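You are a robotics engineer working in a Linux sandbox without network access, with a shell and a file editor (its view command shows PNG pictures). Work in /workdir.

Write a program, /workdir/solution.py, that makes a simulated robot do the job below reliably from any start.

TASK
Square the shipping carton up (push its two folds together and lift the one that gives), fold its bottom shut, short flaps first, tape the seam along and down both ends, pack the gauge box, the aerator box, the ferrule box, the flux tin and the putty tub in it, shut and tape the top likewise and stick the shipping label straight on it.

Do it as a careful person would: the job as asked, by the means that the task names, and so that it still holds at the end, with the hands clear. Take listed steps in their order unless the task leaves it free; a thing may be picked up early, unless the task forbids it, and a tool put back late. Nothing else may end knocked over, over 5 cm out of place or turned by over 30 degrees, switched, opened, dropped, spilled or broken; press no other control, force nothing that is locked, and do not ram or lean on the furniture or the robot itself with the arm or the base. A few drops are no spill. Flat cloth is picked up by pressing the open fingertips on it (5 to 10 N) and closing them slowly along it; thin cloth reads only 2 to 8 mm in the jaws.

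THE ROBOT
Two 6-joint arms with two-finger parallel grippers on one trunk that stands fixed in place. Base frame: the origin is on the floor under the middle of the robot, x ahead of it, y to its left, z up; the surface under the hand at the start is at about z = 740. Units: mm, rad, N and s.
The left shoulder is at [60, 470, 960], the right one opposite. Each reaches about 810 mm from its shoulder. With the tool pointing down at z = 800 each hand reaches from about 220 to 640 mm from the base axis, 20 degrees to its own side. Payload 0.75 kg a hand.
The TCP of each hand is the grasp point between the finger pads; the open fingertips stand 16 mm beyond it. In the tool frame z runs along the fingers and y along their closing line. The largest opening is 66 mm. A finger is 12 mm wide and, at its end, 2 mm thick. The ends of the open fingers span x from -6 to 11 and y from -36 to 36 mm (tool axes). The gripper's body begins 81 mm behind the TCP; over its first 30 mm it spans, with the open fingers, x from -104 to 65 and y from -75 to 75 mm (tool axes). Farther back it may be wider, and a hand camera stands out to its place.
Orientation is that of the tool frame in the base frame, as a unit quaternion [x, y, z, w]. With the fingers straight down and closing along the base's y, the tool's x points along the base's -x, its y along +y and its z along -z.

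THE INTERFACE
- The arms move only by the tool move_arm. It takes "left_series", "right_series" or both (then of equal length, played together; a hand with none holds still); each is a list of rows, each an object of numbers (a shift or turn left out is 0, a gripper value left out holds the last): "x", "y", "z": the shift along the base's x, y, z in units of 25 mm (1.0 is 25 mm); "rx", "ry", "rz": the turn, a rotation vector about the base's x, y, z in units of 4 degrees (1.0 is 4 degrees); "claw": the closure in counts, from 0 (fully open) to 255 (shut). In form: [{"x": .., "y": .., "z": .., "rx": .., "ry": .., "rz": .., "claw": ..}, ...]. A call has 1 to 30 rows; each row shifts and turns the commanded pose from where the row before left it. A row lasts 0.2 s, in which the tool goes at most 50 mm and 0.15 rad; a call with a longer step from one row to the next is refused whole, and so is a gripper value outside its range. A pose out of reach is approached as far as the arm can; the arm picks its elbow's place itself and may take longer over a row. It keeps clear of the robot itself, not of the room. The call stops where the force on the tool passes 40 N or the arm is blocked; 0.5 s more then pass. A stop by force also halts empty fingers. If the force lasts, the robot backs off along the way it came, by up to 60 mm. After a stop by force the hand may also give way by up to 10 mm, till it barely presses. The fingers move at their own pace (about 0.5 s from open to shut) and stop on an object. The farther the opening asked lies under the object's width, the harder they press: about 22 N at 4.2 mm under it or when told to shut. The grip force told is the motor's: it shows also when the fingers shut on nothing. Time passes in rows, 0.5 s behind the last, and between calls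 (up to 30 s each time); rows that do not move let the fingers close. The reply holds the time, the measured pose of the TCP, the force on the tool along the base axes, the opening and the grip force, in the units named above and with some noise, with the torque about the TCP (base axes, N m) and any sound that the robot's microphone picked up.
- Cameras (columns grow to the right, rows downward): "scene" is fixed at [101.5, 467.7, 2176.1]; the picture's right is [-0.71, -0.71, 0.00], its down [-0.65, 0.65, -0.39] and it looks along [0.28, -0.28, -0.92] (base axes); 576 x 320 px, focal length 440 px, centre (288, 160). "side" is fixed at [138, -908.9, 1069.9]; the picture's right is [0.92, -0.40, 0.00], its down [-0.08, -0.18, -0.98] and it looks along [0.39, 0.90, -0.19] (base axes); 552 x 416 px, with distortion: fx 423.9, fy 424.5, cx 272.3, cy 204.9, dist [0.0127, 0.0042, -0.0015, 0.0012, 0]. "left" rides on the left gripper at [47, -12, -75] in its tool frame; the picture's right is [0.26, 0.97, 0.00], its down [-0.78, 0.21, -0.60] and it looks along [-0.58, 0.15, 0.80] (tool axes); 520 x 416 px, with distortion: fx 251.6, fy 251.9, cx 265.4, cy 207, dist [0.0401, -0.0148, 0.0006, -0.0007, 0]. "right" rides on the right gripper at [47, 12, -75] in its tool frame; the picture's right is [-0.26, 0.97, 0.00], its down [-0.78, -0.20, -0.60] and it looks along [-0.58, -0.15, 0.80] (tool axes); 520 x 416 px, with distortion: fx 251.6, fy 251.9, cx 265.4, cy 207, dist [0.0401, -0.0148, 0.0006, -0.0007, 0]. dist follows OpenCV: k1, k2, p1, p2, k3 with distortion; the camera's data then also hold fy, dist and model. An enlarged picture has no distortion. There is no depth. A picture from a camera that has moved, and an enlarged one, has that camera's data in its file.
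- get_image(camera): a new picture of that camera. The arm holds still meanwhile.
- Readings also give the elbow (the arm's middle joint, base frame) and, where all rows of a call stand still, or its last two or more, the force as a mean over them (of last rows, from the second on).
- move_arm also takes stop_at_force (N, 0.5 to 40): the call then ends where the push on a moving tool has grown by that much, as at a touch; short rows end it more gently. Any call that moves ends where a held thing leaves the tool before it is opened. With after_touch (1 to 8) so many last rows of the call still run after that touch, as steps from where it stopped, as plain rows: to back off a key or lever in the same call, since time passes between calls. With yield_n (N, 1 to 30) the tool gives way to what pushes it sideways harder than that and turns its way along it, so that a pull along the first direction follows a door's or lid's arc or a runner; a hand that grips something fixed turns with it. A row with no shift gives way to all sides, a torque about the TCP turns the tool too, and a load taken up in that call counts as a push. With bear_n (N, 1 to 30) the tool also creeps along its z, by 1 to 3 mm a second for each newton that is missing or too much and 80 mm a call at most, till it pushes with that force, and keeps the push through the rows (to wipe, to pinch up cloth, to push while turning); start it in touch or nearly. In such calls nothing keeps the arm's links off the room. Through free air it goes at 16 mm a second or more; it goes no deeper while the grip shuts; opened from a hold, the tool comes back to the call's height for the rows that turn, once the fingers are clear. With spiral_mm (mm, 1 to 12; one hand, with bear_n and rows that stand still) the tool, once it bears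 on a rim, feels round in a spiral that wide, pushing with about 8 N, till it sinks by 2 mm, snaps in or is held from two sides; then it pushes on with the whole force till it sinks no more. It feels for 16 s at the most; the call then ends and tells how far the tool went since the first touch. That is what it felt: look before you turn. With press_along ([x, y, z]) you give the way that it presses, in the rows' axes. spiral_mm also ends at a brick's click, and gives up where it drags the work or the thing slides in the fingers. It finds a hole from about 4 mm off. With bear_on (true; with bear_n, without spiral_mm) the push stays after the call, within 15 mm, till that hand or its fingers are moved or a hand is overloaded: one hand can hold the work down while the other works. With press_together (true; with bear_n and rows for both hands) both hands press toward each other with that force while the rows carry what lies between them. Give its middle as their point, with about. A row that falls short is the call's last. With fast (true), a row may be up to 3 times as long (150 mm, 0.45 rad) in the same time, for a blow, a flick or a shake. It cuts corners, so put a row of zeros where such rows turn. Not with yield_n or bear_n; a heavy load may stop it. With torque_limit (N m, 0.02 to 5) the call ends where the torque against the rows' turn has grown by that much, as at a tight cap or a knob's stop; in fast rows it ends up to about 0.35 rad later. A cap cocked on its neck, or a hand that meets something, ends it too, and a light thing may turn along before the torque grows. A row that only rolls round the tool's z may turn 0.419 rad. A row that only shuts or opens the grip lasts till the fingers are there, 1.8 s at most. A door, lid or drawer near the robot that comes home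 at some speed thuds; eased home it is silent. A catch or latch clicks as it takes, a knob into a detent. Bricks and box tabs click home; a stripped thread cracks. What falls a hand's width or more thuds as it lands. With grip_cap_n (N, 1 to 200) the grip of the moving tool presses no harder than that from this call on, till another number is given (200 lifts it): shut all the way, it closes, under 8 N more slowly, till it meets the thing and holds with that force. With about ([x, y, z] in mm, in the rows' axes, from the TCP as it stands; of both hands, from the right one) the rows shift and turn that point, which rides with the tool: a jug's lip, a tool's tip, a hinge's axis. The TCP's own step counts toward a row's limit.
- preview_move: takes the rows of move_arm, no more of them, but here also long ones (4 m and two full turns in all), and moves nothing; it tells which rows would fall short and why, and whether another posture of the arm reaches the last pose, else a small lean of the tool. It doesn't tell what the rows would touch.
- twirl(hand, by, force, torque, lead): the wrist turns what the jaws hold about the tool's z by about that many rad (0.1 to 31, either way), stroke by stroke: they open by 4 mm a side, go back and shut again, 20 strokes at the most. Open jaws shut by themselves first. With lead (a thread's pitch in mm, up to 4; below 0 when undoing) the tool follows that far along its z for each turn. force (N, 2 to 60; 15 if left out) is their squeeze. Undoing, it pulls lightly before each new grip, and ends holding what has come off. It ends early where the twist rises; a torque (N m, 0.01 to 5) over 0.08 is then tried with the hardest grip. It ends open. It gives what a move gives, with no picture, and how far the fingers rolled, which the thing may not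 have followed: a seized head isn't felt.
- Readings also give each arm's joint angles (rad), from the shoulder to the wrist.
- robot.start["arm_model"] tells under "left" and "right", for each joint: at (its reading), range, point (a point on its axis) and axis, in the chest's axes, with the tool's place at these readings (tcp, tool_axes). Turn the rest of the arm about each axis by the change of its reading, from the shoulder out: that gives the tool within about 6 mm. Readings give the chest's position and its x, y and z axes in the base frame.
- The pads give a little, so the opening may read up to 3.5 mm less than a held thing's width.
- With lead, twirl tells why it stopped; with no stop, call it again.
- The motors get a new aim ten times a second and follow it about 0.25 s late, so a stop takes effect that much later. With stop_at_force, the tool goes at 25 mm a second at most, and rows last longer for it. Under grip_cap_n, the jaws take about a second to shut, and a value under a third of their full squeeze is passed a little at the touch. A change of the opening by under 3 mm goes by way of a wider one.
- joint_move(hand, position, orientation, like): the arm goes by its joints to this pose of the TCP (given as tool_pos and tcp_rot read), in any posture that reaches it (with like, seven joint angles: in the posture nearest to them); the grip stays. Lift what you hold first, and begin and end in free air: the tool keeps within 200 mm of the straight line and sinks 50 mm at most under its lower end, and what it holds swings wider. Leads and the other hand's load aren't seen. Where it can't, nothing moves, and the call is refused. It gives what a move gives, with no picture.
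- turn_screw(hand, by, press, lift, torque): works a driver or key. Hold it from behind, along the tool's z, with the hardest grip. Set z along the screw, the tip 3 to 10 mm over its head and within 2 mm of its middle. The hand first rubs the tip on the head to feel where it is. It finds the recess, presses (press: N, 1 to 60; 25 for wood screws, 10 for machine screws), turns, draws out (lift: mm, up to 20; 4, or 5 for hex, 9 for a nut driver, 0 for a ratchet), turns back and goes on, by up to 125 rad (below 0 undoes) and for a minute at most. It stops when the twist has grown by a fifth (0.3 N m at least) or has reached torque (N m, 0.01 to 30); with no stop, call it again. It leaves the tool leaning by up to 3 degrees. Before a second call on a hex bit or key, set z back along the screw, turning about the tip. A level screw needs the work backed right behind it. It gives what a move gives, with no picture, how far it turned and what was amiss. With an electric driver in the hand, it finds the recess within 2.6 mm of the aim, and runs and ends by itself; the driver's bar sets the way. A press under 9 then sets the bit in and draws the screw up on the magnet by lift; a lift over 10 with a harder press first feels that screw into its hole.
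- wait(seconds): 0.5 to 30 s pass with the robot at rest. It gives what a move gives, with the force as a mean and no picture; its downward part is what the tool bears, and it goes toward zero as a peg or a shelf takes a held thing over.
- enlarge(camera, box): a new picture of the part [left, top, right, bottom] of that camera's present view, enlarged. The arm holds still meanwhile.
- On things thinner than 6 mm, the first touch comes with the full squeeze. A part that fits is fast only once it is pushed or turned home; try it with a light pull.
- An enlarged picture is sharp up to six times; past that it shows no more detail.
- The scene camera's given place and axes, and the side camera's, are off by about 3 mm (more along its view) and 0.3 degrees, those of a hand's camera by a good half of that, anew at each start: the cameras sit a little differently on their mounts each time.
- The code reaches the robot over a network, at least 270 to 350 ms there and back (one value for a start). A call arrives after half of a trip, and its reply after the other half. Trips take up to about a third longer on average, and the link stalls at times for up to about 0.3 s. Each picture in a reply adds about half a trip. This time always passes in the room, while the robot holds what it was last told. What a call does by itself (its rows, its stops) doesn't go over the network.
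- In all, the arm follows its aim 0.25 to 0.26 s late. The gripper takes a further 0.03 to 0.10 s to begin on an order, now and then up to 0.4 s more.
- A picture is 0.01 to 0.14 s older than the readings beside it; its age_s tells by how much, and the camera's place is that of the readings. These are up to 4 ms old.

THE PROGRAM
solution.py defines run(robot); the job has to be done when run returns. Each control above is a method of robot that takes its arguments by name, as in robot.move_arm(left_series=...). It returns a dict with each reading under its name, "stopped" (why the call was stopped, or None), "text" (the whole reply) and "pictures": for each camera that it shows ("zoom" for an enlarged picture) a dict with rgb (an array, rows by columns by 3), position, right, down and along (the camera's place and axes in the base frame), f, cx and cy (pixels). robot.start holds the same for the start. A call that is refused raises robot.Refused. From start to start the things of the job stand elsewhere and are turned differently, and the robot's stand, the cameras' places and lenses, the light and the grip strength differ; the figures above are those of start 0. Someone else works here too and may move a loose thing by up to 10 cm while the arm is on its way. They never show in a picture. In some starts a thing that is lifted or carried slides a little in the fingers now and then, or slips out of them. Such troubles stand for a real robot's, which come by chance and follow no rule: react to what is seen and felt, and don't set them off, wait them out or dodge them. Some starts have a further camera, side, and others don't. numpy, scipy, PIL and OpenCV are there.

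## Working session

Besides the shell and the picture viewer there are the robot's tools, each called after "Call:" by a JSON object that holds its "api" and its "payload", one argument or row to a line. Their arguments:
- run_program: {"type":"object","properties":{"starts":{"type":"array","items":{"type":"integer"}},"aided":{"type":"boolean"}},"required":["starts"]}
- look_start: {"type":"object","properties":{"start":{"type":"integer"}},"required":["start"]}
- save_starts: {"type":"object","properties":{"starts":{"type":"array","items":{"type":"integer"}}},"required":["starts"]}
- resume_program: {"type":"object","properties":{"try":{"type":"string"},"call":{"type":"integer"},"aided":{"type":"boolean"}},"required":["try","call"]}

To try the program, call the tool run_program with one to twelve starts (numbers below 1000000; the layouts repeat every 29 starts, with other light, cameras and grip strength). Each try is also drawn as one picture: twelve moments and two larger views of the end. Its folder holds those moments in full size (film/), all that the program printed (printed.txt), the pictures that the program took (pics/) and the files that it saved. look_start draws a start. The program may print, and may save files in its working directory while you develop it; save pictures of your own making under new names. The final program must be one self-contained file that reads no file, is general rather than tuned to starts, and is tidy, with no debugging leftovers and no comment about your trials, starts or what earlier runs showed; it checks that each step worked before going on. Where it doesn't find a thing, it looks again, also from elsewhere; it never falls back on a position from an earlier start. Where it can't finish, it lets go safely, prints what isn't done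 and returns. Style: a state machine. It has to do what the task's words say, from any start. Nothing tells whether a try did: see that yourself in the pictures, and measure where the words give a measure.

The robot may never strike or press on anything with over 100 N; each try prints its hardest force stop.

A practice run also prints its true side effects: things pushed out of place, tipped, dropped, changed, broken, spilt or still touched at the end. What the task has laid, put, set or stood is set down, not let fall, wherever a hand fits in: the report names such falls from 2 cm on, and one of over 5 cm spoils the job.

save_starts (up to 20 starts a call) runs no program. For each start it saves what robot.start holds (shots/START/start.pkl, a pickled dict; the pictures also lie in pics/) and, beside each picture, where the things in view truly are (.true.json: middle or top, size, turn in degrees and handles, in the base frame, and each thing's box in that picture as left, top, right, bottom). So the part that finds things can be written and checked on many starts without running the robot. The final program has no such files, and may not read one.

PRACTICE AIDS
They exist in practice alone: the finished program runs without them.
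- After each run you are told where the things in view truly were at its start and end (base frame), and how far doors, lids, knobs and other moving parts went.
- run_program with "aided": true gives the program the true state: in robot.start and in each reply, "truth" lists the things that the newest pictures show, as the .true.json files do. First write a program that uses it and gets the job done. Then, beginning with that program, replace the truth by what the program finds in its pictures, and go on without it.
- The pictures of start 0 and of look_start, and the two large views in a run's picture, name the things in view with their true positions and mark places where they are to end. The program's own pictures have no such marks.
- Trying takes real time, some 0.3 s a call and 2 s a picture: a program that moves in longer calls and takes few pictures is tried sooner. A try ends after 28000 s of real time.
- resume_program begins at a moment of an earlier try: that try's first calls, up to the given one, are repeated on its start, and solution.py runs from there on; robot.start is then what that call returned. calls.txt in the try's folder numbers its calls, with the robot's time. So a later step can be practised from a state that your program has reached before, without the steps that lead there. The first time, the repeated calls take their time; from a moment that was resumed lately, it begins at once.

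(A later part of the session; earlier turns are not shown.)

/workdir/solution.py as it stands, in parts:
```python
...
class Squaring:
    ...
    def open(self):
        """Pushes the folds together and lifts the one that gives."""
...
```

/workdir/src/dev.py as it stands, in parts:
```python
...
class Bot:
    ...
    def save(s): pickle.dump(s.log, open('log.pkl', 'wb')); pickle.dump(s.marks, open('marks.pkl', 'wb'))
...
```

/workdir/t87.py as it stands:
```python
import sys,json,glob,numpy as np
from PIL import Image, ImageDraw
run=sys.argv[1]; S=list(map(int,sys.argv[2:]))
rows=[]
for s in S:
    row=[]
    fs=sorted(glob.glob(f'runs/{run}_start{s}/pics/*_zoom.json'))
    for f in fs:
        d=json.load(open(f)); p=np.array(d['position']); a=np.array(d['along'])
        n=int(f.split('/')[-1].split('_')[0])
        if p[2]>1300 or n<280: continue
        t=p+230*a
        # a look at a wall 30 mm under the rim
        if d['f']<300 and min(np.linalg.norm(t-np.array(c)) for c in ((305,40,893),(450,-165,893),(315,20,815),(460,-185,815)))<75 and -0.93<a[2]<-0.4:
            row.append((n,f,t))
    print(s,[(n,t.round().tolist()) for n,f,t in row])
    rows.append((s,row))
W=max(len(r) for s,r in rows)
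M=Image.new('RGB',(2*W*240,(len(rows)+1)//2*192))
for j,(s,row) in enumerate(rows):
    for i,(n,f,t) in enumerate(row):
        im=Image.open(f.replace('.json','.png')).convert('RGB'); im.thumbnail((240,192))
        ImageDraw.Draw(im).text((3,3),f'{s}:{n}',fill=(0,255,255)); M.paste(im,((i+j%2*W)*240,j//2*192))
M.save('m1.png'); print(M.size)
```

Call:
{"api": "run_program", "payload": {
  "starts": [271,272,273,274,276,280,282,284,267,285]
}}

```text
start 271: the program ran to its end; ended at 1637 s after 651 calls; force stops 1, the hardest at 40 N; side effects: none; picture: runs/079_start271/film.png
truly, at the start (base frame, mm): shipping carton middle [425.0, -15.0, 742.0], turned -90.0 degrees; gauge box middle [327.0, 349.0, 758.0], turned 58.0 degrees; shipping carton inside top [380.0, -15.0, 828.0], turned -90.0 degrees; aerator box middle [602.0, 144.0, 755.0], turned -162.0 degrees; ferrule box middle [319.0, 196.0, 754.0], turned 95.0 degrees; flux tin middle [473.0, 355.0, 752.0], turned -165.0 degrees; putty tub middle [606.0, -27.0, 759.0], turned 12.0 degrees; shipping label middle [645.0, -375.0, 815.0], turned -90.0 degrees; shipping carton back bottom flap middle [331.0, -185.0, 752.0], turned to 0.0 degrees (shut 90.0, open 0.0); shipping carton left bottom flap middle [335.0, 20.0, 749.0], turned to 0.0 degrees (shut 90.0, open 0.0); shipping carton left wall middle [425.0, 20.0, 749.0], turned to 2.0 degrees (shut 90.0, open 0.0); shipping carton back wall middle [425.0, -185.0, 752.0], turned to 178.0 degrees (shut 90.0, open 0.0); shipping carton front bottom flap middle [331.0, -15.0, 742.0], turned to 0.0 degrees (shut 90.0, open 0.0); shipping carton right bottom flap middle [335.0, -220.0, 745.0], turned to -0.0 degrees (shut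 90.0, open 0.0); shipping carton right wall middle [425.0, -220.0, 745.0], turned to 2.0 degrees (shut 90.0, open 0.0); shipping carton left top flap middle [515.0, 20.0, 749.0], turned to 0.0 degrees (shut 90.0, open 0.0)
truly, at the end (base frame, mm): shipping carton middle [352.0, -162.0, 792.0], turned 152.0 degrees; gauge box middle [376.0, -38.0, 765.0], turned 62.0 degrees; shipping carton inside top [393.0, -85.0, 748.0], turned 152.0 degrees; aerator box middle [438.0, -66.0, 761.0], turned -119.0 degrees; ferrule box middle [402.0, -128.0, 760.0], turned -119.0 degrees; flux tin middle [377.0, -36.0, 795.0], turned -103.0 degrees; putty tub middle [340.0, -107.0, 766.0], turned 134.0 degrees; shipping label middle [379.0, -122.0, 845.0], turned -118.0 degrees; shipping carton front top flap middle [373.0, -123.0, 843.0], turned to 90.2 degrees (shut 90.0, open 0.0); red tape gun middle [451.0, -491.0, 769.0], turned 11.0 degrees; shipping carton right top flap middle [325.0, -50.0, 839.0], turned to 89.9 degrees (shut 90.0, open 0.0); shipping carton front bottom flap middle [373.0, -123.0, 742.0], turned to 90.0 degrees (shut 90.0, open 0.0); shipping carton left top flap middle [465.0, -122.0, 835.0], turned to 95.9 degrees (shut 90.0, open 0.0); shipping carton right wall middle [287.0, -29.0, 792.0], turned to 91.3 degrees (shut 90.0, open 0.0); shipping carton back top flap middle [417.0, -48.0, 843.0], turned to 90.1 degrees (shut 90.0, open 0.0); shipping carton left wall middle [502.0, -143.0, 792.0], turned to 91.3 degrees (shut 90.0, open 0.0)
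truly, parts that move: shipping carton back bottom flap turns from 90 (shut) to 0 (open) degrees: 0 at the start, -24 to 90.6 on the way, 90 at the end; shipping carton left bottom flap turns from 90 (shut) to 0 (open) degrees: 0 at the start, -16.4 to 158.5 on the way, 89.7 at the end; shipping carton left wall turns from 90 (shut) to 0 (open) degrees: 2 at the start, 2 to 134.2 on the way, 91.3 at the end; shipping carton back wall turns from 90 (shut) to 0 (open) degrees: 178 at the start, 45.8 to 178 on the way, 88.7 at the end; shipping carton front bottom flap turns from 90 (shut) to 0 (open) degrees: 0 at the start, -36.8 to 90.5 on the way, 90 at the end; shipping carton right bottom flap turns from 90 (shut) to 0 (open) degrees: -0 at the start, -12.4 to 158.8 on the way, 89.7 at the end; shipping carton right wall turns from 90 (shut) to 0 (open) degrees: 2 at the start, 2 to 134.2 on the way, 91.3 at the end; shipping carton left top flap turns from 90 (shut) to 0 (open) degrees: 0 at the start, -0.1 to 158.6 on the way, 95.9 at the end

start 272: the program ran to its end; ended at 1765 s after 761 calls; force stops 1, the hardest at 41 N; side effects: none; picture: runs/079_start272/film.png
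truly, at the start (base frame, mm): shipping carton middle [456.0, -42.0, 742.0], turned -118.0 degrees; gauge box middle [390.0, 206.0, 758.0], turned 63.0 degrees; shipping carton inside top [417.0, -22.0, 828.0], turned -118.0 degrees; aerator box middle [433.0, 336.0, 755.0], turned -32.0 degrees; ferrule box middle [336.0, 312.0, 754.0], turned -98.0 degrees; flux tin middle [633.0, 77.0, 752.0], turned 6.0 degrees; putty tub middle [628.0, 190.0, 759.0], turned -93.0 degrees; shipping label middle [679.0, -358.0, 815.0], turned -102.0 degrees; shipping carton back bottom flap middle [294.0, -149.0, 752.0], turned to 0.0 degrees (shut 90.0, open 0.0); shipping carton back wall middle [377.0, -193.0, 752.0], turned to 178.0 degrees (shut 90.0, open 0.0); shipping carton right bottom flap middle [281.0, -182.0, 745.0], turned to -0.0 degrees (shut 90.0, open 0.0); shipping carton back top flap middle [460.0, -236.0, 752.0], turned to 0.0 degrees (shut 90.0, open 0.0); shipping carton front bottom flap middle [373.0, 1.0, 742.0], turned to 0.0 degrees (shut 90.0, open 0.0); shipping carton left bottom flap middle [393.0, 31.0, 749.0], turned to 0.0 degrees (shut 90.0, open 0.0); shipping carton left wall middle [472.0, -11.0, 749.0], turned to 2.0 degrees (shut 90.0, open 0.0); shipping carton front top flap middle [539.0, -86.0, 742.0], turned to 0.0 degrees (shut 90.0, open 0.0)
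truly, at the end (base frame, mm): shipping carton middle [353.0, -167.0, 792.0], turned 152.0 degrees; gauge box middle [373.0, -40.0, 765.0], turned 62.0 degrees; shipping carton inside top [394.0, -90.0, 748.0], turned 152.0 degrees; aerator box middle [436.0, -65.0, 761.0], turned -117.0 degrees; ferrule box middle [401.0, -128.0, 760.0], turned -117.0 degrees; flux tin middle [374.0, -38.0, 795.0], turned 69.0 degrees; putty tub middle [338.0, -107.0, 766.0], turned 151.0 degrees; shipping label middle [369.0, -123.0, 845.0], turned -118.0 degrees; shipping carton front top flap middle [373.0, -129.0, 843.0], turned to 90.2 degrees (shut 90.0, open 0.0); red tape gun middle [446.0, -490.0, 769.0], turned 10.0 degrees; shipping carton right top flap middle [323.0, -52.0, 839.0], turned to 89.9 degrees (shut 90.0, open 0.0); shipping carton left top flap middle [462.0, -127.0, 834.0], turned to 96.2 degrees (shut 90.0, open 0.0); shipping carton front bottom flap middle [373.0, -129.0, 742.0], turned to 90.0 degrees (shut 90.0, open 0.0); shipping carton right wall middle [284.0, -32.0, 792.0], turned to 88.9 degrees (shut 90.0, open 0.0); shipping carton back top flap middle [411.0, -50.0, 843.0], turned to 90.1 degrees (shut 90.0, open 0.0); shipping carton left wall middle [500.0, -146.0, 792.0], turned to 88.9 degrees (shut 90.0, open 0.0)
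truly, parts that move: shipping carton back bottom flap turns from 90 (shut) to 0 (open) degrees: 0 at the start, -4.3 to 90.5 on the way, 90 at the end; shipping carton back wall turns from 90 (shut) to 0 (open) degrees: 178 at the start, 45 to 178 on the way, 91.1 at the end; shipping carton right bottom flap turns from 90 (shut) to 0 (open) degrees: -0 at the start, -13.2 to 158.3 on the way, 89.7 at the end; shipping carton back top flap turns from 90 (shut) to 0 (open) degrees: 0 at the start, -103.1 to 90.4 on the way, 90.1 at the end; shipping carton front bottom flap turns from 90 (shut) to 0 (open) degrees: 0 at the start, -2.6 to 90.5 on the way, 90 at the end; shipping carton left bottom flap turns from 90 (shut) to 0 (open) degrees: 0 at the start, -17.9 to 161 on the way, 89.7 at the end; shipping carton left wall turns from 90 (shut) to 0 (open) degrees: 2 at the start, 2 to 135 on the way, 88.9 at the end; shipping carton front top flap turns from 90 (shut) to 0 (open) degrees: 0 at the start, -104.6 to 90.5 on the way, 90.2 at the end
slide: a move was cut short: stopped in row 9 (right hand): the force on the tool passed its limit at 41 N (the reading
square: the carton has slipped from under the fingers
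take_gun: a move was cut short: stopped in row 16 (right hand): the held thing left the tool; the commanded pose is now th

start 273: the program ran to its end; ended at 1729 s after 721 calls; force stops 1, the hardest at 40 N; side effects: none; picture: runs/079_start273/film.png
truly, at the start (base frame, mm): gauge box middle [390.0, 231.0, 758.0], turned -116.0 degrees; shipping carton inside top [343.0, -76.0, 828.0], turned -64.0 degrees; aerator box middle [499.0, 333.0, 755.0], turned 77.0 degrees; ferrule box middle [611.0, 237.0, 754.0], turned 39.0 degrees; flux tin middle [353.0, 342.0, 752.0], turned 116.0 degrees; putty tub middle [484.0, 213.0, 759.0], turned -154.0 degrees; shipping label middle [718.0, -409.0, 815.0], turned -83.0 degrees; shipping carton back wall middle [458.0, -209.0, 752.0], turned to 178.0 degrees (shut 90.0, open 0.0); shipping carton back bottom flap middle [373.0, -250.0, 752.0], turned to 0.0 degrees (shut 90.0, open 0.0); shipping carton front bottom flap middle [299.0, -97.0, 742.0], turned to 0.0 degrees (shut 90.0, open 0.0); shipping carton left wall middle [367.0, -24.0, 749.0], turned to 2.0 degrees (shut 90.0, open 0.0); shipping carton right wall middle [473.0, -240.0, 745.0], turned to 2.0 degrees (shut 90.0, open 0.0); shipping carton left bottom flap middle [287.0, -64.0, 749.0], turned to 0.0 degrees (shut 90.0, open 0.0); shipping carton right bottom flap middle [392.0, -280.0, 745.0], turned to -0.0 degrees (shut 90.0, open 0.0); shipping carton back top flap middle [542.0, -167.0, 752.0], turned to 0.0 degrees (shut 90.0, open 0.0); shipping carton front top flap middle [467.0, -15.0, 742.0], turned to 0.0 degrees (shut 90.0, open 0.0)
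truly, at the end (base frame, mm): shipping carton middle [361.0, -171.0, 792.0], turned 152.0 degrees; gauge box middle [381.0, -45.0, 765.0], turned -118.0 degrees; shipping carton inside top [402.0, -94.0, 748.0], turned 152.0 degrees; aerator box middle [446.0, -69.0, 761.0], turned -117.0 degrees; ferrule box middle [411.0, -130.0, 760.0], turned -117.0 degrees; flux tin middle [381.0, -45.0, 795.0], turned 177.0 degrees; putty tub middle [348.0, -109.0, 766.0], turned 88.0 degrees; shipping label middle [383.0, -131.0, 845.0], turned -118.0 degrees; shipping carton front top flap middle [381.0, -133.0, 843.0], turned to 90.2 degrees (shut 90.0, open 0.0); red tape gun middle [444.0, -542.0, 769.0], turned 10.0 degrees; shipping carton right top flap middle [332.0, -55.0, 839.0], turned to 89.9 degrees (shut 90.0, open 0.0); shipping carton left top flap middle [470.0, -131.0, 834.0], turned to 96.3 degrees (shut 90.0, open 0.0); shipping carton front bottom flap middle [381.0, -133.0, 742.0], turned to 90.0 degrees (shut 90.0, open 0.0); shipping carton right wall middle [293.0, -36.0, 792.0], turned to 88.6 degrees (shut 90.0, open 0.0); shipping carton back top flap middle [419.0, -54.0, 843.0], turned to 90.1 degrees (shut 90.0, open 0.0); shipping carton left wall middle [508.0, -151.0, 792.0], turned to 88.6 degrees (shut 90.0, open 0.0)
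truly, parts that move: shipping carton back wall turns from 90 (shut) to 0 (open) degrees: 178 at the start, 45 to 178 on the way, 91.4 at the end; shipping carton back bottom flap turns from 90 (shut) to 0 (open) degrees: 0 at the start, -3.4 to 90.5 on the way, 90 at the end; shipping carton front bottom flap turns from 90 (shut) to 0 (open) degrees: 0 at the start, -1.9 to 90.5 on the way, 90 at the end; shipping carton left wall turns from 90 (shut) to 0 (open) degrees: 2 at the start, 2 to 135 on the way, 88.6 at the end; shipping carton right wall turns from 90 (shut) to 0 (open) degrees: 2 at the start, 2 to 135 on the way, 88.6 at the end; shipping carton left bottom flap turns from 90 (shut) to 0 (open) degrees: 0 at the start, -19 to 155.5 on the way, 89.7 at the end; shipping carton right bottom flap turns from 90 (shut) to 0 (open) degrees: -0 at the start, -13.9 to 157.4 on the way, 89.7 at the end; shipping carton back top flap turns from 90 (shut) to 0 (open) degrees: 0 at the start, -100.7 to 90.4 on the way, 90.1 at the end
clear: a move was cut short: stopped in row 5 (left hand): the held thing left the tool; the commanded pose is now the 
pack: the fingers missed the flux tin

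start 274: the program ran to its end; ended at 1666 s after 709 calls; force stops 0; side effects: none; picture: runs/079_start274/film.png
truly, at the start (base frame, mm): shipping carton middle [406.0, 25.0, 742.0], turned -78.0 degrees; gauge box middle [325.0, 267.0, 758.0], turned 6.0 degrees; shipping carton inside top [362.0, 15.0, 828.0], turned -78.0 degrees; aerator box middle [411.0, 349.0, 755.0], turned 100.0 degrees; ferrule box middle [449.0, 223.0, 754.0], turned -36.0 degrees; flux tin middle [440.0, 432.0, 752.0], turned 111.0 degrees; putty tub middle [625.0, 321.0, 759.0], turned -39.0 degrees; shipping label middle [704.0, -311.0, 815.0], turned -95.0 degrees; shipping carton front bottom flap middle [314.0, 5.0, 742.0], turned to 0.0 degrees (shut 90.0, open 0.0); shipping carton left bottom flap middle [311.0, 40.0, 749.0], turned to 0.0 degrees (shut 90.0, open 0.0); shipping carton left wall middle [398.0, 59.0, 749.0], turned to 2.0 degrees (shut 90.0, open 0.0); shipping carton back bottom flap middle [350.0, -161.0, 752.0], turned to 0.0 degrees (shut 90.0, open 0.0); shipping carton back wall middle [442.0, -142.0, 752.0], turned to 178.0 degrees (shut 90.0, open 0.0); shipping carton right bottom flap middle [361.0, -195.0, 745.0], turned to -0.0 degrees (shut 90.0, open 0.0); shipping carton front top flap middle [498.0, 44.0, 742.0], turned to 0.0 degrees (shut 90.0, open 0.0); shipping carton left top flap middle [486.0, 78.0, 749.0], turned to 0.0 degrees (shut 90.0, open 0.0)
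truly, at the end (base frame, mm): shipping carton middle [354.0, -169.0, 792.0], turned 152.0 degrees; gauge box middle [373.0, -40.0, 765.0], turned 62.0 degrees; shipping carton inside top [395.0, -93.0, 748.0], turned 152.0 degrees; aerator box middle [437.0, -68.0, 761.0], turned 62.0 degrees; ferrule box middle [400.0, -134.0, 760.0], turned 63.0 degrees; flux tin middle [374.0, -41.0, 795.0], turned 143.0 degrees; putty tub middle [336.0, -111.0, 766.0], turned -157.0 degrees; shipping label middle [375.0, -128.0, 845.0], turned -118.0 degrees; shipping carton front top flap middle [374.0, -131.0, 843.0], turned to 90.2 degrees (shut 90.0, open 0.0); red tape gun middle [444.0, -436.0, 769.0], turned 17.0 degrees; shipping carton right top flap middle [323.0, -53.0, 839.0], turned to 89.9 degrees (shut 90.0, open 0.0); shipping carton left top flap middle [461.0, -129.0, 836.0], turned to 94.3 degrees (shut 90.0, open 0.0); shipping carton front bottom flap middle [374.0, -131.0, 742.0], turned to 90.0 degrees (shut 90.0, open 0.0); shipping carton right wall middle [285.0, -34.0, 792.0], turned to 88.0 degrees (shut 90.0, open 0.0); shipping carton back top flap middle [410.0, -51.0, 843.0], turned to 90.1 degrees (shut 90.0, open 0.0); shipping carton left wall middle [500.0, -148.0, 792.0], turned to 88.0 degrees (shut 90.0, open 0.0)
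truly, parts that move: shipping carton front bottom flap turns from 90 (shut) to 0 (open) degrees: 0 at the start, 0 to 90.4 on the way, 90 at the end; shipping carton left bottom flap turns from 90 (shut) to 0 (open) degrees: 0 at the start, -18.5 to 155.6 on the way, 89.7 at the end; shipping carton left wall turns from 90 (shut) to 0 (open) degrees: 2 at the start, 2 to 135 on the way, 88 at the end; shipping carton back bottom flap turns from 90 (shut) to 0 (open) degrees: 0 at the start, 0 to 90.4 on the way, 90 at the end; shipping carton back wall turns from 90 (shut) to 0 (open) degrees: 178 at the start, 45 to 178 on the way, 92 at the end; shipping carton right bottom flap turns from 90 (shut) to 0 (open) degrees: -0 at the start, -12.2 to 156 on the way, 89.7 at the end; shipping carton front top flap turns from 90 (shut) to 0 (open) degrees: 0 at the start, -105.7 to 90.4 on the way, 90.2 at the end; shipping carton left top flap turns from 90 (shut) to 0 (open) degrees: 0 at the start, 0 to 154.8 on the way, 94.3 at the end

start 276: the program ran to its end; ended at 1517 s after 624 calls; force stops 1, the hardest at 40 N; side effects: none; picture: runs/079_start276/film.png
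truly, at the start (base frame, mm): shipping carton middle [488.0, -7.0, 742.0], turned -87.0 degrees; gauge box middle [335.0, 358.0, 758.0], turned 168.0 degrees; shipping carton inside top [443.0, -10.0, 828.0], turned -87.0 degrees; aerator box middle [601.0, 275.0, 755.0], turned -17.0 degrees; ferrule box middle [498.0, 234.0, 754.0], turned 122.0 degrees; flux tin middle [503.0, 367.0, 752.0], turned -37.0 degrees; putty tub middle [379.0, 246.0, 759.0], turned 8.0 degrees; shipping label middle [698.0, -391.0, 815.0], turned -83.0 degrees; shipping carton back bottom flap middle [402.0, -182.0, 752.0], turned to 0.0 degrees (shut 90.0, open 0.0); shipping carton front bottom flap middle [394.0, -12.0, 742.0], turned to 0.0 degrees (shut 90.0, open 0.0); shipping carton left bottom flap middle [396.0, 23.0, 749.0], turned to 0.0 degrees (shut 90.0, open 0.0); shipping carton back wall middle [496.0, -177.0, 752.0], turned to 178.0 degrees (shut 90.0, open 0.0); shipping carton left wall middle [486.0, 28.0, 749.0], turned to 2.0 degrees (shut 90.0, open 0.0); shipping carton back top flap middle [590.0, -173.0, 752.0], turned to 0.0 degrees (shut 90.0, open 0.0); shipping carton front top flap middle [581.0, -3.0, 742.0], turned to 0.0 degrees (shut 90.0, open 0.0); shipping carton left top flap middle [576.0, 32.0, 749.0], turned to 0.0 degrees (shut 90.0, open 0.0)
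truly, at the end (base frame, mm): shipping carton middle [353.0, -169.0, 792.0], turned 153.0 degrees; gauge box middle [371.0, -46.0, 765.0], turned 63.0 degrees; shipping carton inside top [393.0, -92.0, 748.0], turned 153.0 degrees; aerator box middle [435.0, -69.0, 761.0], turned -117.0 degrees; ferrule box middle [400.0, -134.0, 760.0], turned -116.0 degrees; flux tin middle [372.0, -45.0, 795.0], turned -4.0 degrees; putty tub middle [338.0, -111.0, 766.0], turned -110.0 degrees; shipping label middle [378.0, -126.0, 845.0], turned -117.0 degrees; shipping carton front top flap middle [373.0, -131.0, 843.0], turned to 90.2 degrees (shut 90.0, open 0.0); red tape gun middle [446.0, -489.0, 769.0], turned 11.0 degrees; shipping carton right top flap middle [322.0, -55.0, 839.0], turned to 89.9 degrees (shut 90.0, open 0.0); shipping carton left top flap middle [462.0, -128.0, 837.0], turned to 93.2 degrees (shut 90.0, open 0.0); shipping carton front bottom flap middle [373.0, -131.0, 742.0], turned to 90.0 degrees (shut 90.0, open 0.0); shipping carton right wall middle [284.0, -36.0, 792.0], turned to 88.9 degrees (shut 90.0, open 0.0); shipping carton back top flap middle [411.0, -52.0, 843.0], turned to 90.2 degrees (shut 90.0, open 0.0); shipping carton left wall middle [500.0, -147.0, 792.0], turned to 88.9 degrees (shut 90.0, open 0.0)
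truly, parts that move: shipping carton back bottom flap turns from 90 (shut) to 0 (open) degrees: 0 at the start, -1.5 to 90.3 on the way, 90 at the end; shipping carton front bottom flap turns from 90 (shut) to 0 (open) degrees: 0 at the start, -0.8 to 90.3 on the way, 90 at the end; shipping carton left bottom flap turns from 90 (shut) to 0 (open) degrees: 0 at the start, -18.8 to 154.4 on the way, 89.7 at the end; shipping carton back wall turns from 90 (shut) to 0 (open) degrees: 178 at the start, 45 to 178 on the way, 91.1 at the end; shipping carton left wall turns from 90 (shut) to 0 (open) degrees: 2 at the start, 2 to 135 on the way, 88.9 at the end; shipping carton back top flap turns from 90 (shut) to 0 (open) degrees: 0 at the start, -103.1 to 90.3 on the way, 90.2 at the end; shipping carton front top flap turns from 90 (shut) to 0 (open) degrees: 0 at the start, -101.6 to 90.4 on the way, 90.2 at the end; shipping carton left top flap turns from 90 (shut) to 0 (open) degrees: 0 at the start, -0.1 to 155.7 on the way, 93.2 at the end

start 280: the program ran to its end; ended at 1622 s after 673 calls; force stops 0; side effects: none; picture: runs/079_start280/film.png
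truly, at the start (base frame, mm): shipping carton middle [413.0, -105.0, 742.0], turned -72.0 degrees; gauge box middle [364.0, 180.0, 758.0], turned -7.0 degrees; shipping carton inside top [370.0, -119.0, 828.0], turned -72.0 degrees; aerator box middle [505.0, 350.0, 755.0], turned -160.0 degrees; ferrule box middle [462.0, 106.0, 754.0], turned -40.0 degrees; flux tin middle [347.0, 309.0, 752.0], turned -65.0 degrees; putty tub middle [494.0, 198.0, 759.0], turned -161.0 degrees; shipping label middle [722.0, -446.0, 815.0], turned -72.0 degrees; shipping carton left bottom flap middle [317.0, -99.0, 749.0], turned to 0.0 degrees (shut 90.0, open 0.0); shipping carton front bottom flap middle [323.0, -134.0, 742.0], turned to 0.0 degrees (shut 90.0, open 0.0); shipping carton left wall middle [402.0, -72.0, 749.0], turned to 2.0 degrees (shut 90.0, open 0.0); shipping carton back bottom flap middle [374.0, -296.0, 752.0], turned to 0.0 degrees (shut 90.0, open 0.0); shipping carton left top flap middle [488.0, -45.0, 749.0], turned to 0.0 degrees (shut 90.0, open 0.0); shipping carton back wall middle [464.0, -267.0, 752.0], turned to 178.0 degrees (shut 90.0, open 0.0); shipping carton front top flap middle [502.0, -77.0, 742.0], turned to 0.0 degrees (shut 90.0, open 0.0); shipping carton right bottom flap middle [389.0, -328.0, 745.0], turned to -0.0 degrees (shut 90.0, open 0.0)
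truly, at the end (base frame, mm): shipping carton middle [360.0, -188.0, 792.0], turned 152.0 degrees; gauge box middle [379.0, -61.0, 765.0], turned -118.0 degrees; shipping carton inside top [401.0, -111.0, 748.0], turned 152.0 degrees; aerator box middle [437.0, -89.0, 761.0], turned -118.0 degrees; ferrule box middle [406.0, -153.0, 760.0], turned 64.0 degrees; flux tin middle [378.0, -65.0, 795.0], turned -2.0 degrees; putty tub middle [343.0, -133.0, 766.0], turned 81.0 degrees; shipping label middle [384.0, -147.0, 845.0], turned -118.0 degrees; shipping carton front top flap middle [380.0, -150.0, 843.0], turned to 90.2 degrees (shut 90.0, open 0.0); shipping carton right top flap middle [329.0, -71.0, 839.0], turned to 89.9 degrees (shut 90.0, open 0.0); shipping carton left top flap middle [467.0, -148.0, 836.0], turned to 94.7 degrees (shut 90.0, open 0.0); shipping carton front bottom flap middle [380.0, -150.0, 742.0], turned to 90.0 degrees (shut 90.0, open 0.0); red tape gun middle [498.0, -541.0, 769.0], turned 11.0 degrees; shipping carton right wall middle [290.0, -53.0, 792.0], turned to 87.8 degrees (shut 90.0, open 0.0); shipping carton back top flap middle [415.0, -70.0, 843.0], turned to 90.1 degrees (shut 90.0, open 0.0); shipping carton left wall middle [506.0, -167.0, 792.0], turned to 87.8 degrees (shut 90.0, open 0.0)
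truly, parts that move: shipping carton left bottom flap turns from 90 (shut) to 0 (open) degrees: 0 at the start, -18.1 to 155.3 on the way, 89.7 at the end; shipping carton front bottom flap turns from 90 (shut) to 0 (open) degrees: 0 at the start, -0.3 to 90.4 on the way, 90 at the end; shipping carton left wall turns from 90 (shut) to 0 (open) degrees: 2 at the start, 2 to 135 on the way, 87.8 at the end; shipping carton back bottom flap turns from 90 (shut) to 0 (open) degrees: 0 at the start, -0.9 to 90.4 on the way, 90 at the end; shipping carton left top flap turns from 90 (shut) to 0 (open) degrees: 0 at the start, 0 to 155.4 on the way, 94.7 at the end; shipping carton back wall turns from 90 (shut) to 0 (open) degrees: 178 at the start, 45 to 178 on the way, 92.2 at the end; shipping carton front top flap turns from 90 (shut) to 0 (open) degrees: 0 at the start, -102.8 to 90.4 on the way, 90.2 at the end; shipping carton right bottom flap turns from 90 (shut) to 0 (open) degrees: -0 at the start, -14 to 155 on the way, 89.7 at the end

start 282: the program ran to its end; ended at 1599 s after 652 calls; force stops 0; side effects: none; picture: runs/079_start282/film.png
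truly, at the start (base frame, mm): shipping carton middle [439.0, -49.0, 742.0], turned -99.0 degrees; gauge box middle [300.0, 127.0, 758.0], turned 101.0 degrees; shipping carton inside top [395.0, -42.0, 828.0], turned -99.0 degrees; aerator box middle [385.0, 374.0, 755.0], turned -57.0 degrees; ferrule box middle [589.0, 352.0, 754.0], turned 128.0 degrees; flux tin middle [481.0, 306.0, 752.0], turned 112.0 degrees; putty tub middle [452.0, 208.0, 759.0], turned -151.0 degrees; shipping label middle [703.0, -366.0, 815.0], turned -81.0 degrees; shipping carton left bottom flap middle [356.0, 0.0, 749.0], turned to 0.0 degrees (shut 90.0, open 0.0); shipping carton front bottom flap middle [346.0, -35.0, 742.0], turned to 0.0 degrees (shut 90.0, open 0.0); shipping carton left wall middle [444.0, -14.0, 749.0], turned to 2.0 degrees (shut 90.0, open 0.0); shipping carton back bottom flap middle [320.0, -202.0, 752.0], turned to 0.0 degrees (shut 90.0, open 0.0); shipping carton back wall middle [413.0, -217.0, 752.0], turned to 178.0 degrees (shut 90.0, open 0.0); shipping carton left top flap middle [533.0, -28.0, 749.0], turned to 0.0 degrees (shut 90.0, open 0.0); shipping carton right bottom flap middle [319.0, -238.0, 745.0], turned to -0.0 degrees (shut 90.0, open 0.0); shipping carton front top flap middle [532.0, -63.0, 742.0], turned to 0.0 degrees (shut 90.0, open 0.0)
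truly, at the end (base frame, mm): shipping carton middle [362.0, -172.0, 792.0], turned 152.0 degrees; gauge box middle [379.0, -44.0, 765.0], turned 61.0 degrees; shipping carton inside top [403.0, -96.0, 748.0], turned 152.0 degrees; aerator box middle [442.0, -71.0, 761.0], turned 63.0 degrees; ferrule box middle [408.0, -134.0, 760.0], turned -118.0 degrees; flux tin middle [379.0, -45.0, 795.0], turned 114.0 degrees; putty tub middle [344.0, -111.0, 766.0], turned 90.0 degrees; shipping label middle [384.0, -133.0, 845.0], turned -118.0 degrees; shipping carton front top flap middle [382.0, -134.0, 843.0], turned to 90.1 degrees (shut 90.0, open 0.0); red tape gun middle [449.0, -497.0, 769.0], turned 12.0 degrees; shipping carton right top flap middle [331.0, -56.0, 839.0], turned to 89.9 degrees (shut 90.0, open 0.0); shipping carton left top flap middle [469.0, -133.0, 835.0], turned to 95.5 degrees (shut 90.0, open 0.0); shipping carton front bottom flap middle [382.0, -134.0, 742.0], turned to 90.0 degrees (shut 90.0, open 0.0); shipping carton right wall middle [292.0, -37.0, 792.0], turned to 87.9 degrees (shut 90.0, open 0.0); shipping carton back top flap middle [418.0, -54.0, 843.0], turned to 90.1 degrees (shut 90.0, open 0.0); shipping carton left wall middle [507.0, -152.0, 792.0], turned to 87.9 degrees (shut 90.0, open 0.0)
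truly, parts that move: shipping carton left bottom flap turns from 90 (shut) to 0 (open) degrees: 0 at the start, -20 to 154.8 on the way, 89.7 at the end; shipping carton front bottom flap turns from 90 (shut) to 0 (open) degrees: 0 at the start, -0.8 to 90.4 on the way, 90 at the end; shipping carton left wall turns from 90 (shut) to 0 (open) degrees: 2 at the start, 2 to 135 on the way, 87.9 at the end; shipping carton back bottom flap turns from 90 (shut) to 0 (open) degrees: 0 at the start, -1.5 to 90.4 on the way, 90 at the end; shipping carton back wall turns from 90 (shut) to 0 (open) degrees: 178 at the start, 45 to 178 on the way, 92.1 at the end; shipping carton left top flap turns from 90 (shut) to 0 (open) degrees: 0 at the start, 0 to 156.9 on the way, 95.5 at the end; shipping carton right bottom flap turns from 90 (shut) to 0 (open) degrees: -0 at the start, -13.1 to 156.7 on the way, 89.7 at the end; shipping carton front top flap turns from 90 (shut) to 0 (open) degrees: 0 at the start, -101.6 to 90.4 on the way, 90.1 at the end

start 284: the program ran to its end; ended at 1680 s after 703 calls; force stops 0; side effects: none; picture: runs/079_start284/film.png
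truly, at the start (base frame, mm): shipping carton middle [356.0, 89.0, 742.0], turned -89.0 degrees; gauge box middle [394.0, 296.0, 758.0], turned -87.0 degrees; shipping carton inside top [312.0, 88.0, 828.0], turned -89.0 degrees; aerator box middle [321.0, 405.0, 755.0], turned -92.0 degrees; ferrule box middle [578.0, 155.0, 754.0], turned 157.0 degrees; flux tin middle [444.0, 421.0, 752.0], turned 8.0 degrees; putty tub middle [518.0, 237.0, 759.0], turned 80.0 degrees; shipping label middle [602.0, -284.0, 815.0], turned -90.0 degrees; shipping carton back bottom flap middle [266.0, -83.0, 752.0], turned to 0.0 degrees (shut 90.0, open 0.0); shipping carton back wall middle [360.0, -81.0, 752.0], turned to 178.0 degrees (shut 90.0, open 0.0); shipping carton front bottom flap middle [263.0, 87.0, 742.0], turned to 0.0 degrees (shut 90.0, open 0.0); shipping carton left bottom flap middle [266.0, 122.0, 749.0], turned to 0.0 degrees (shut 90.0, open 0.0); shipping carton left wall middle [356.0, 124.0, 749.0], turned to 2.0 degrees (shut 90.0, open 0.0); shipping carton left top flap middle [445.0, 126.0, 749.0], turned to 0.0 degrees (shut 90.0, open 0.0); shipping carton back top flap middle [454.0, -79.0, 752.0], turned to 0.0 degrees (shut 90.0, open 0.0); shipping carton front top flap middle [450.0, 91.0, 742.0], turned to 0.0 degrees (shut 90.0, open 0.0)
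truly, at the end (base frame, mm): shipping carton middle [358.0, -171.0, 792.0], turned 153.0 degrees; gauge box middle [379.0, -48.0, 765.0], turned 63.0 degrees; shipping carton inside top [398.0, -94.0, 748.0], turned 153.0 degrees; aerator box middle [442.0, -74.0, 761.0], turned -118.0 degrees; ferrule box middle [409.0, -137.0, 760.0], turned -119.0 degrees; flux tin middle [381.0, -46.0, 795.0], turned 40.0 degrees; putty tub middle [350.0, -120.0, 766.0], turned -98.0 degrees; shipping label middle [385.0, -128.0, 845.0], turned -117.0 degrees; red tape gun middle [440.0, -434.0, 769.0], turned 18.0 degrees; shipping carton front top flap middle [378.0, -133.0, 843.0], turned to 90.2 degrees (shut 90.0, open 0.0); shipping carton right top flap middle [329.0, -61.0, 839.0], turned to 89.9 degrees (shut 90.0, open 0.0); shipping carton front bottom flap middle [378.0, -133.0, 742.0], turned to 90.0 degrees (shut 90.0, open 0.0); shipping carton left top flap middle [471.0, -130.0, 835.0], turned to 95.8 degrees (shut 90.0, open 0.0); shipping carton right wall middle [292.0, -40.0, 792.0], turned to 91.8 degrees (shut 90.0, open 0.0); shipping carton back top flap middle [422.0, -58.0, 843.0], turned to 90.1 degrees (shut 90.0, open 0.0); shipping carton left wall middle [508.0, -151.0, 792.0], turned to 91.8 degrees (shut 90.0, open 0.0)
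truly, parts that move: shipping carton back bottom flap turns from 90 (shut) to 0 (open) degrees: 0 at the start, -18.9 to 90.5 on the way, 90 at the end; shipping carton back wall turns from 90 (shut) to 0 (open) degrees: 178 at the start, 45 to 178 on the way, 88.2 at the end; shipping carton front bottom flap turns from 90 (shut) to 0 (open) degrees: 0 at the start, -42.6 to 90.4 on the way, 90 at the end; shipping carton left bottom flap turns from 90 (shut) to 0 (open) degrees: 0 at the start, -18.5 to 161.6 on the way, 89.7 at the end; shipping carton left wall turns from 90 (shut) to 0 (open) degrees: 2 at the start, 2 to 135 on the way, 91.8 at the end; shipping carton left top flap turns from 90 (shut) to 0 (open) degrees: 0 at the start, 0 to 157.2 on the way, 95.8 at the end; shipping carton back top flap turns from 90 (shut) to 0 (open) degrees: 0 at the start, -103.5 to 90.3 on the way, 90.1 at the end; shipping carton front top flap turns from 90 (shut) to 0 (open) degrees: 0 at the start, -103.1 to 90.8 on the way, 90.2 at the end
pack: the fingers missed the ferrule box

start 267: the program ran to its end; ended at 1555 s after 649 calls; force stops 0; side effects: none; picture: runs/079_start267/film.png
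truly, at the start (base frame, mm): shipping carton middle [425.0, 85.0, 742.0], turned -90.0 degrees; gauge box middle [303.0, 319.0, 758.0], turned -156.0 degrees; shipping carton inside top [380.0, 85.0, 828.0], turned -90.0 degrees; aerator box middle [304.0, 497.0, 755.0], turned 56.0 degrees; ferrule box middle [638.0, 124.0, 754.0], turned -123.0 degrees; flux tin middle [430.0, 446.0, 752.0], turned 71.0 degrees; putty tub middle [513.0, 296.0, 759.0], turned 10.0 degrees; shipping label middle [645.0, -275.0, 815.0], turned -90.0 degrees; shipping carton back bottom flap middle [331.0, -85.0, 752.0], turned to 0.0 degrees (shut 90.0, open 0.0); shipping carton back wall middle [425.0, -85.0, 752.0], turned to 178.0 degrees (shut 90.0, open 0.0); shipping carton front bottom flap middle [331.0, 85.0, 742.0], turned to 0.0 degrees (shut 90.0, open 0.0); shipping carton left bottom flap middle [335.0, 120.0, 749.0], turned to 0.0 degrees (shut 90.0, open 0.0); shipping carton back top flap middle [519.0, -85.0, 752.0], turned to 0.0 degrees (shut 90.0, open 0.0); shipping carton left wall middle [425.0, 120.0, 749.0], turned to 2.0 degrees (shut 90.0, open 0.0); shipping carton front top flap middle [519.0, 85.0, 742.0], turned to 0.0 degrees (shut 90.0, open 0.0); shipping carton left top flap middle [515.0, 120.0, 749.0], turned to 0.0 degrees (shut 90.0, open 0.0)
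truly, at the end (base frame, mm): shipping carton middle [355.0, -167.0, 792.0], turned 152.0 degrees; gauge box middle [374.0, -38.0, 765.0], turned -118.0 degrees; shipping carton inside top [396.0, -90.0, 748.0], turned 152.0 degrees; aerator box middle [435.0, -67.0, 761.0], turned 63.0 degrees; ferrule box middle [402.0, -132.0, 760.0], turned 64.0 degrees; flux tin middle [373.0, -39.0, 795.0], turned 103.0 degrees; putty tub middle [340.0, -107.0, 766.0], turned -109.0 degrees; shipping label middle [378.0, -127.0, 845.0], turned -117.0 degrees; red tape gun middle [447.0, -384.0, 769.0], turned 19.0 degrees; shipping carton front top flap middle [375.0, -129.0, 843.0], turned to 90.2 degrees (shut 90.0, open 0.0); shipping carton right top flap middle [324.0, -51.0, 839.0], turned to 90.0 degrees (shut 90.0, open 0.0); shipping carton left top flap middle [462.0, -127.0, 834.0], turned to 96.3 degrees (shut 90.0, open 0.0); shipping carton front bottom flap middle [375.0, -129.0, 742.0], turned to 90.0 degrees (shut 90.0, open 0.0); shipping carton right wall middle [285.0, -32.0, 792.0], turned to 87.8 degrees (shut 90.0, open 0.0); shipping carton back top flap middle [410.0, -49.0, 843.0], turned to 90.1 degrees (shut 90.0, open 0.0); shipping carton left wall middle [501.0, -145.0, 792.0], turned to 87.8 degrees (shut 90.0, open 0.0)
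truly, parts that move: shipping carton back bottom flap turns from 90 (shut) to 0 (open) degrees: 0 at the start, -1.8 to 90.6 on the way, 90 at the end; shipping carton back wall turns from 90 (shut) to 0 (open) degrees: 178 at the start, 45 to 178 on the way, 92.2 at the end; shipping carton front bottom flap turns from 90 (shut) to 0 (open) degrees: 0 at the start, -1.5 to 90.4 on the way, 90 at the end; shipping carton left bottom flap turns from 90 (shut) to 0 (open) degrees: 0 at the start, -18 to 158.7 on the way, 89.7 at the end; shipping carton back top flap turns from 90 (shut) to 0 (open) degrees: 0 at the start, -103.8 to 90.3 on the way, 90.1 at the end; shipping carton left wall turns from 90 (shut) to 0 (open) degrees: 2 at the start, 2 to 135 on the way, 87.8 at the end; shipping carton front top flap turns from 90 (shut) to 0 (open) degrees: 0 at the start, -102.2 to 90.4 on the way, 90.2 at the end; shipping carton left top flap turns from 90 (shut) to 0 (open) degrees: 0 at the start, 0 to 158.5 on the way, 96.3 at the end
take_gun: a move was cut short: stopped in row 13 (right hand): the held thing left the tool; the commanded pose is now th

start 285: the program ran to its end; ended at 1633 s after 694 calls; force stops 0; side effects: none; picture: runs/079_start285/film.png
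truly, at the start (base frame, mm): shipping carton middle [475.0, -115.0, 742.0], turned -90.0 degrees; gauge box middle [338.0, 273.0, 758.0], turned -63.0 degrees; shipping carton inside top [430.0, -115.0, 828.0], turned -90.0 degrees; aerator box middle [615.0, 56.0, 755.0], turned -94.0 degrees; ferrule box middle [587.0, 252.0, 754.0], turned -86.0 degrees; flux tin middle [400.0, 158.0, 752.0], turned -120.0 degrees; putty tub middle [670.0, 161.0, 759.0], turned 61.0 degrees; shipping label middle [695.0, -475.0, 815.0], turned -90.0 degrees; shipping carton front bottom flap middle [381.0, -115.0, 742.0], turned to 0.0 degrees (shut 90.0, open 0.0); shipping carton left bottom flap middle [385.0, -80.0, 749.0], turned to 0.0 degrees (shut 90.0, open 0.0); shipping carton back bottom flap middle [381.0, -285.0, 752.0], turned to 0.0 degrees (shut 90.0, open 0.0); shipping carton left wall middle [475.0, -80.0, 749.0], turned to 2.0 degrees (shut 90.0, open 0.0); shipping carton right bottom flap middle [385.0, -320.0, 745.0], turned to -0.0 degrees (shut 90.0, open 0.0); shipping carton back wall middle [475.0, -285.0, 752.0], turned to 178.0 degrees (shut 90.0, open 0.0); shipping carton left top flap middle [565.0, -80.0, 749.0], turned to 0.0 degrees (shut 90.0, open 0.0); shipping carton right wall middle [475.0, -320.0, 745.0], turned to 2.0 degrees (shut 90.0, open 0.0)
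truly, at the end (base frame, mm): shipping carton middle [356.0, -168.0, 792.0], turned 152.0 degrees; gauge box middle [373.0, -40.0, 765.0], turned 62.0 degrees; shipping carton inside top [396.0, -91.0, 748.0], turned 152.0 degrees; aerator box middle [435.0, -66.0, 761.0], turned 63.0 degrees; ferrule box middle [401.0, -131.0, 760.0], turned 64.0 degrees; flux tin middle [373.0, -42.0, 795.0], turned -117.0 degrees; putty tub middle [339.0, -110.0, 766.0], turned -117.0 degrees; shipping label middle [377.0, -125.0, 845.0], turned -118.0 degrees; shipping carton front top flap middle [376.0, -130.0, 843.0], turned to 90.2 degrees (shut 90.0, open 0.0); shipping carton right top flap middle [324.0, -52.0, 839.0], turned to 89.9 degrees (shut 90.0, open 0.0); shipping carton left top flap middle [462.0, -128.0, 836.0], turned to 94.6 degrees (shut 90.0, open 0.0); shipping carton front bottom flap middle [376.0, -130.0, 742.0], turned to 90.0 degrees (shut 90.0, open 0.0); shipping carton right wall middle [286.0, -33.0, 792.0], turned to 87.9 degrees (shut 90.0, open 0.0); red tape gun middle [501.0, -595.0, 769.0], turned 11.0 degrees; shipping carton back top flap middle [411.0, -50.0, 843.0], turned to 90.1 degrees (shut 90.0, open 0.0); shipping carton left wall middle [501.0, -146.0, 792.0], turned to 87.9 degrees (shut 90.0, open 0.0)
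truly, parts that move: shipping carton front bottom flap turns from 90 (shut) to 0 (open) degrees: 0 at the start, -1.5 to 90.4 on the way, 90 at the end; shipping carton left bottom flap turns from 90 (shut) to 0 (open) degrees: 0 at the start, -19.5 to 159.1 on the way, 89.7 at the end; shipping carton back bottom flap turns from 90 (shut) to 0 (open) degrees: 0 at the start, -2.2 to 90.5 on the way, 90 at the end; shipping carton left wall turns from 90 (shut) to 0 (open) degrees: 2 at the start, 2 to 135 on the way, 87.9 at the end; shipping carton right bottom flap turns from 90 (shut) to 0 (open) degrees: -0 at the start, -13.8 to 165 on the way, 89.7 at the end; shipping carton back wall turns from 90 (shut) to 0 (open) degrees: 178 at the start, 45 to 178 on the way, 92.1 at the end; shipping carton left top flap turns from 90 (shut) to 0 (open) degrees: 0 at the start, -0.5 to 156.7 on the way, 94.6 at the end; shipping carton right wall turns from 90 (shut) to 0 (open) degrees: 2 at the start, 2 to 135 on the way, 87.9 at the end
square: the carton has slipped from under the fingers
square: the carton has slipped from under the fingers
```

```bash
cd /workdir && python3 - <<'E'
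from PIL import Image, ImageDraw
import glob
S=[271,272,273,274,276,280,282,284,267,285]
M=Image.new('RGB',(640*3,400*4))
for i,s in enumerate(S):
    im=Image.open(sorted(glob.glob(f'runs/079_start{s}/film/11_*'))[0]).convert('RGB')
    ImageDraw.Draw(im).text((5,5),str(s),fill=(255,255,0)); M.paste(im,(i%3*640,i//3*400))
M.save('m0.png')
E
python3 t87.py 079 271 272 273 274 276 280 282 284 267 285 | cut -c1-170
cmp solution.py runs/079_start285/solution.py && cmp solution.py runs/078_start264/solution.py && echo "final file = tested file"
grep -nE "^(import|from) |[^_.a-z]open\(|pickle|truth|imwrite|\.save\(|print\(|TODO|debug|trial" solution.py; grep -H . runs/07[89]_*/printed.txt | cut -c1-130 | uniq -c
```

```text
271 [(405, [298.0, 73.0, 889.0]), (409, [444.0, -144.0, 917.0]), (666, [323.0, -1.0, 843.0]), (670, [445.0, -186.0, 835.0])]
272 [(419, [289.0, 9.0, 936.0]), (423, [437.0, -148.0, 914.0]), (708, [329.0, -16.0, 847.0]), (712, [458.0, -187.0, 830.0]), (779, [329.0, -19.0, 848.0]), (784, [460.0, -
273 [(420, [292.0, 12.0, 938.0]), (424, [443.0, -143.0, 913.0]), (734, [329.0, -12.0, 847.0]), (738, [462.0, -186.0, 826.0])]
274 [(451, [300.0, 23.0, 913.0]), (455, [442.0, -124.0, 941.0]), (727, [329.0, -11.0, 842.0]), (731, [470.0, -172.0, 853.0])]
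276 [(376, [296.0, 21.0, 883.0]), (381, [457.0, -160.0, 922.0]), (634, [327.0, -16.0, 844.0]), (638, [458.0, -183.0, 831.0])]
280 [(409, [311.0, 3.0, 913.0]), (414, [447.0, -164.0, 903.0]), (688, [328.0, -15.0, 837.0]), (692, [449.0, -198.0, 814.0])]
282 [(394, [290.0, 15.0, 913.0]), (398, [443.0, -152.0, 905.0]), (662, [321.0, -8.0, 843.0]), (666, [454.0, -196.0, 814.0])]
284 [(408, [320.0, 65.0, 896.0]), (412, [462.0, -163.0, 896.0]), (719, [324.0, -12.0, 846.0]), (723, [462.0, -189.0, 818.0])]
267 [(377, [302.0, 1.0, 937.0]), (382, [461.0, -148.0, 911.0]), (662, [328.0, -26.0, 855.0]), (666, [465.0, -185.0, 821.0])]
285 [(418, [286.0, 32.0, 920.0]), (422, [438.0, -160.0, 901.0]), (708, [321.0, 6.0, 840.0]), (712, [467.0, -188.0, 819.0])]
(2880, 960)
final file = tested file
6:import contextlib
7:import copy
8:import functools
9:import itertools
10:import math
11:import re
12:from collections import Counter, namedtuple
14:import cv2
15:import numpy as np
16:from scipy.spatial.transform import Rotation
1670:    def open(self):
2584:                print(f'{state}: {outcome}')
2591:                print('Not done:', step)
      1 runs/078_start261/printed.txt:pack: a move was cut short: stopped in row 5 (left hand): the held thing left the tool; the commande
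      1 runs/078_start262/printed.txt:pack: the fingers missed the aerator box
      2 runs/078_start265/printed.txt:square: the carton has slipped from under the fingers
      1 runs/078_start269/printed.txt:square: the carton does not open
      1 runs/078_start270/printed.txt:calibrate: the carton was moved during the calibration
      1 runs/078_start270/printed.txt:square: the carton has slipped from under the fingers
      1 runs/078_start270/printed.txt:square: the right arm has no good way to do the next move
      1 runs/078_start270/printed.txt:take_gun: a move was cut short: stopped in row 11 (right hand): the held thing left the tool; the co
      1 runs/078_start270/printed.txt:pack: the fingers missed the ferrule box
      1 runs/078_start283/printed.txt:take_gun: a move was cut short: stopped in row 17 (right hand): the held thing left the tool; the co
      9 runs/078_start283/printed.txt:take_gun: the gun is nowhere to be seen
      1 runs/078_start283/printed.txt:Not done: taping its bottom
      1 runs/078_start283/printed.txt:Not done: packing the five items
      1 runs/078_start283/printed.txt:Not done: folding its top
      1 runs/078_start283/printed.txt:Not done: taping its top
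      1 runs/078_start283/printed.txt:Not done: sticking the label on
      1 runs/079_start267/printed.txt:take_gun: a move was cut short: stopped in row 13 (right hand): the held thing left the tool; the co
      1 runs/079_start272/printed.txt:slide: a move was cut short: stopped in row 9 (right hand): the force on the tool passed its limit a
      1 runs/079_start272/printed.txt:square: the carton has slipped from under the fingers
      1 runs/079_start272/printed.txt:take_gun: a move was cut short: stopped in row 16 (right hand): the held thing left the tool; the co
      1 runs/079_start273/printed.txt:clear: a move was cut short: stopped in row 5 (left hand): the held thing left the tool; the command
      1 runs/079_start273/printed.txt:pack: the fingers missed the flux tin
      1 runs/079_start284/printed.txt:pack: the fingers missed the ferrule box
      2 runs/079_start285/printed.txt:square: the carton has slipped from under the fingers
```

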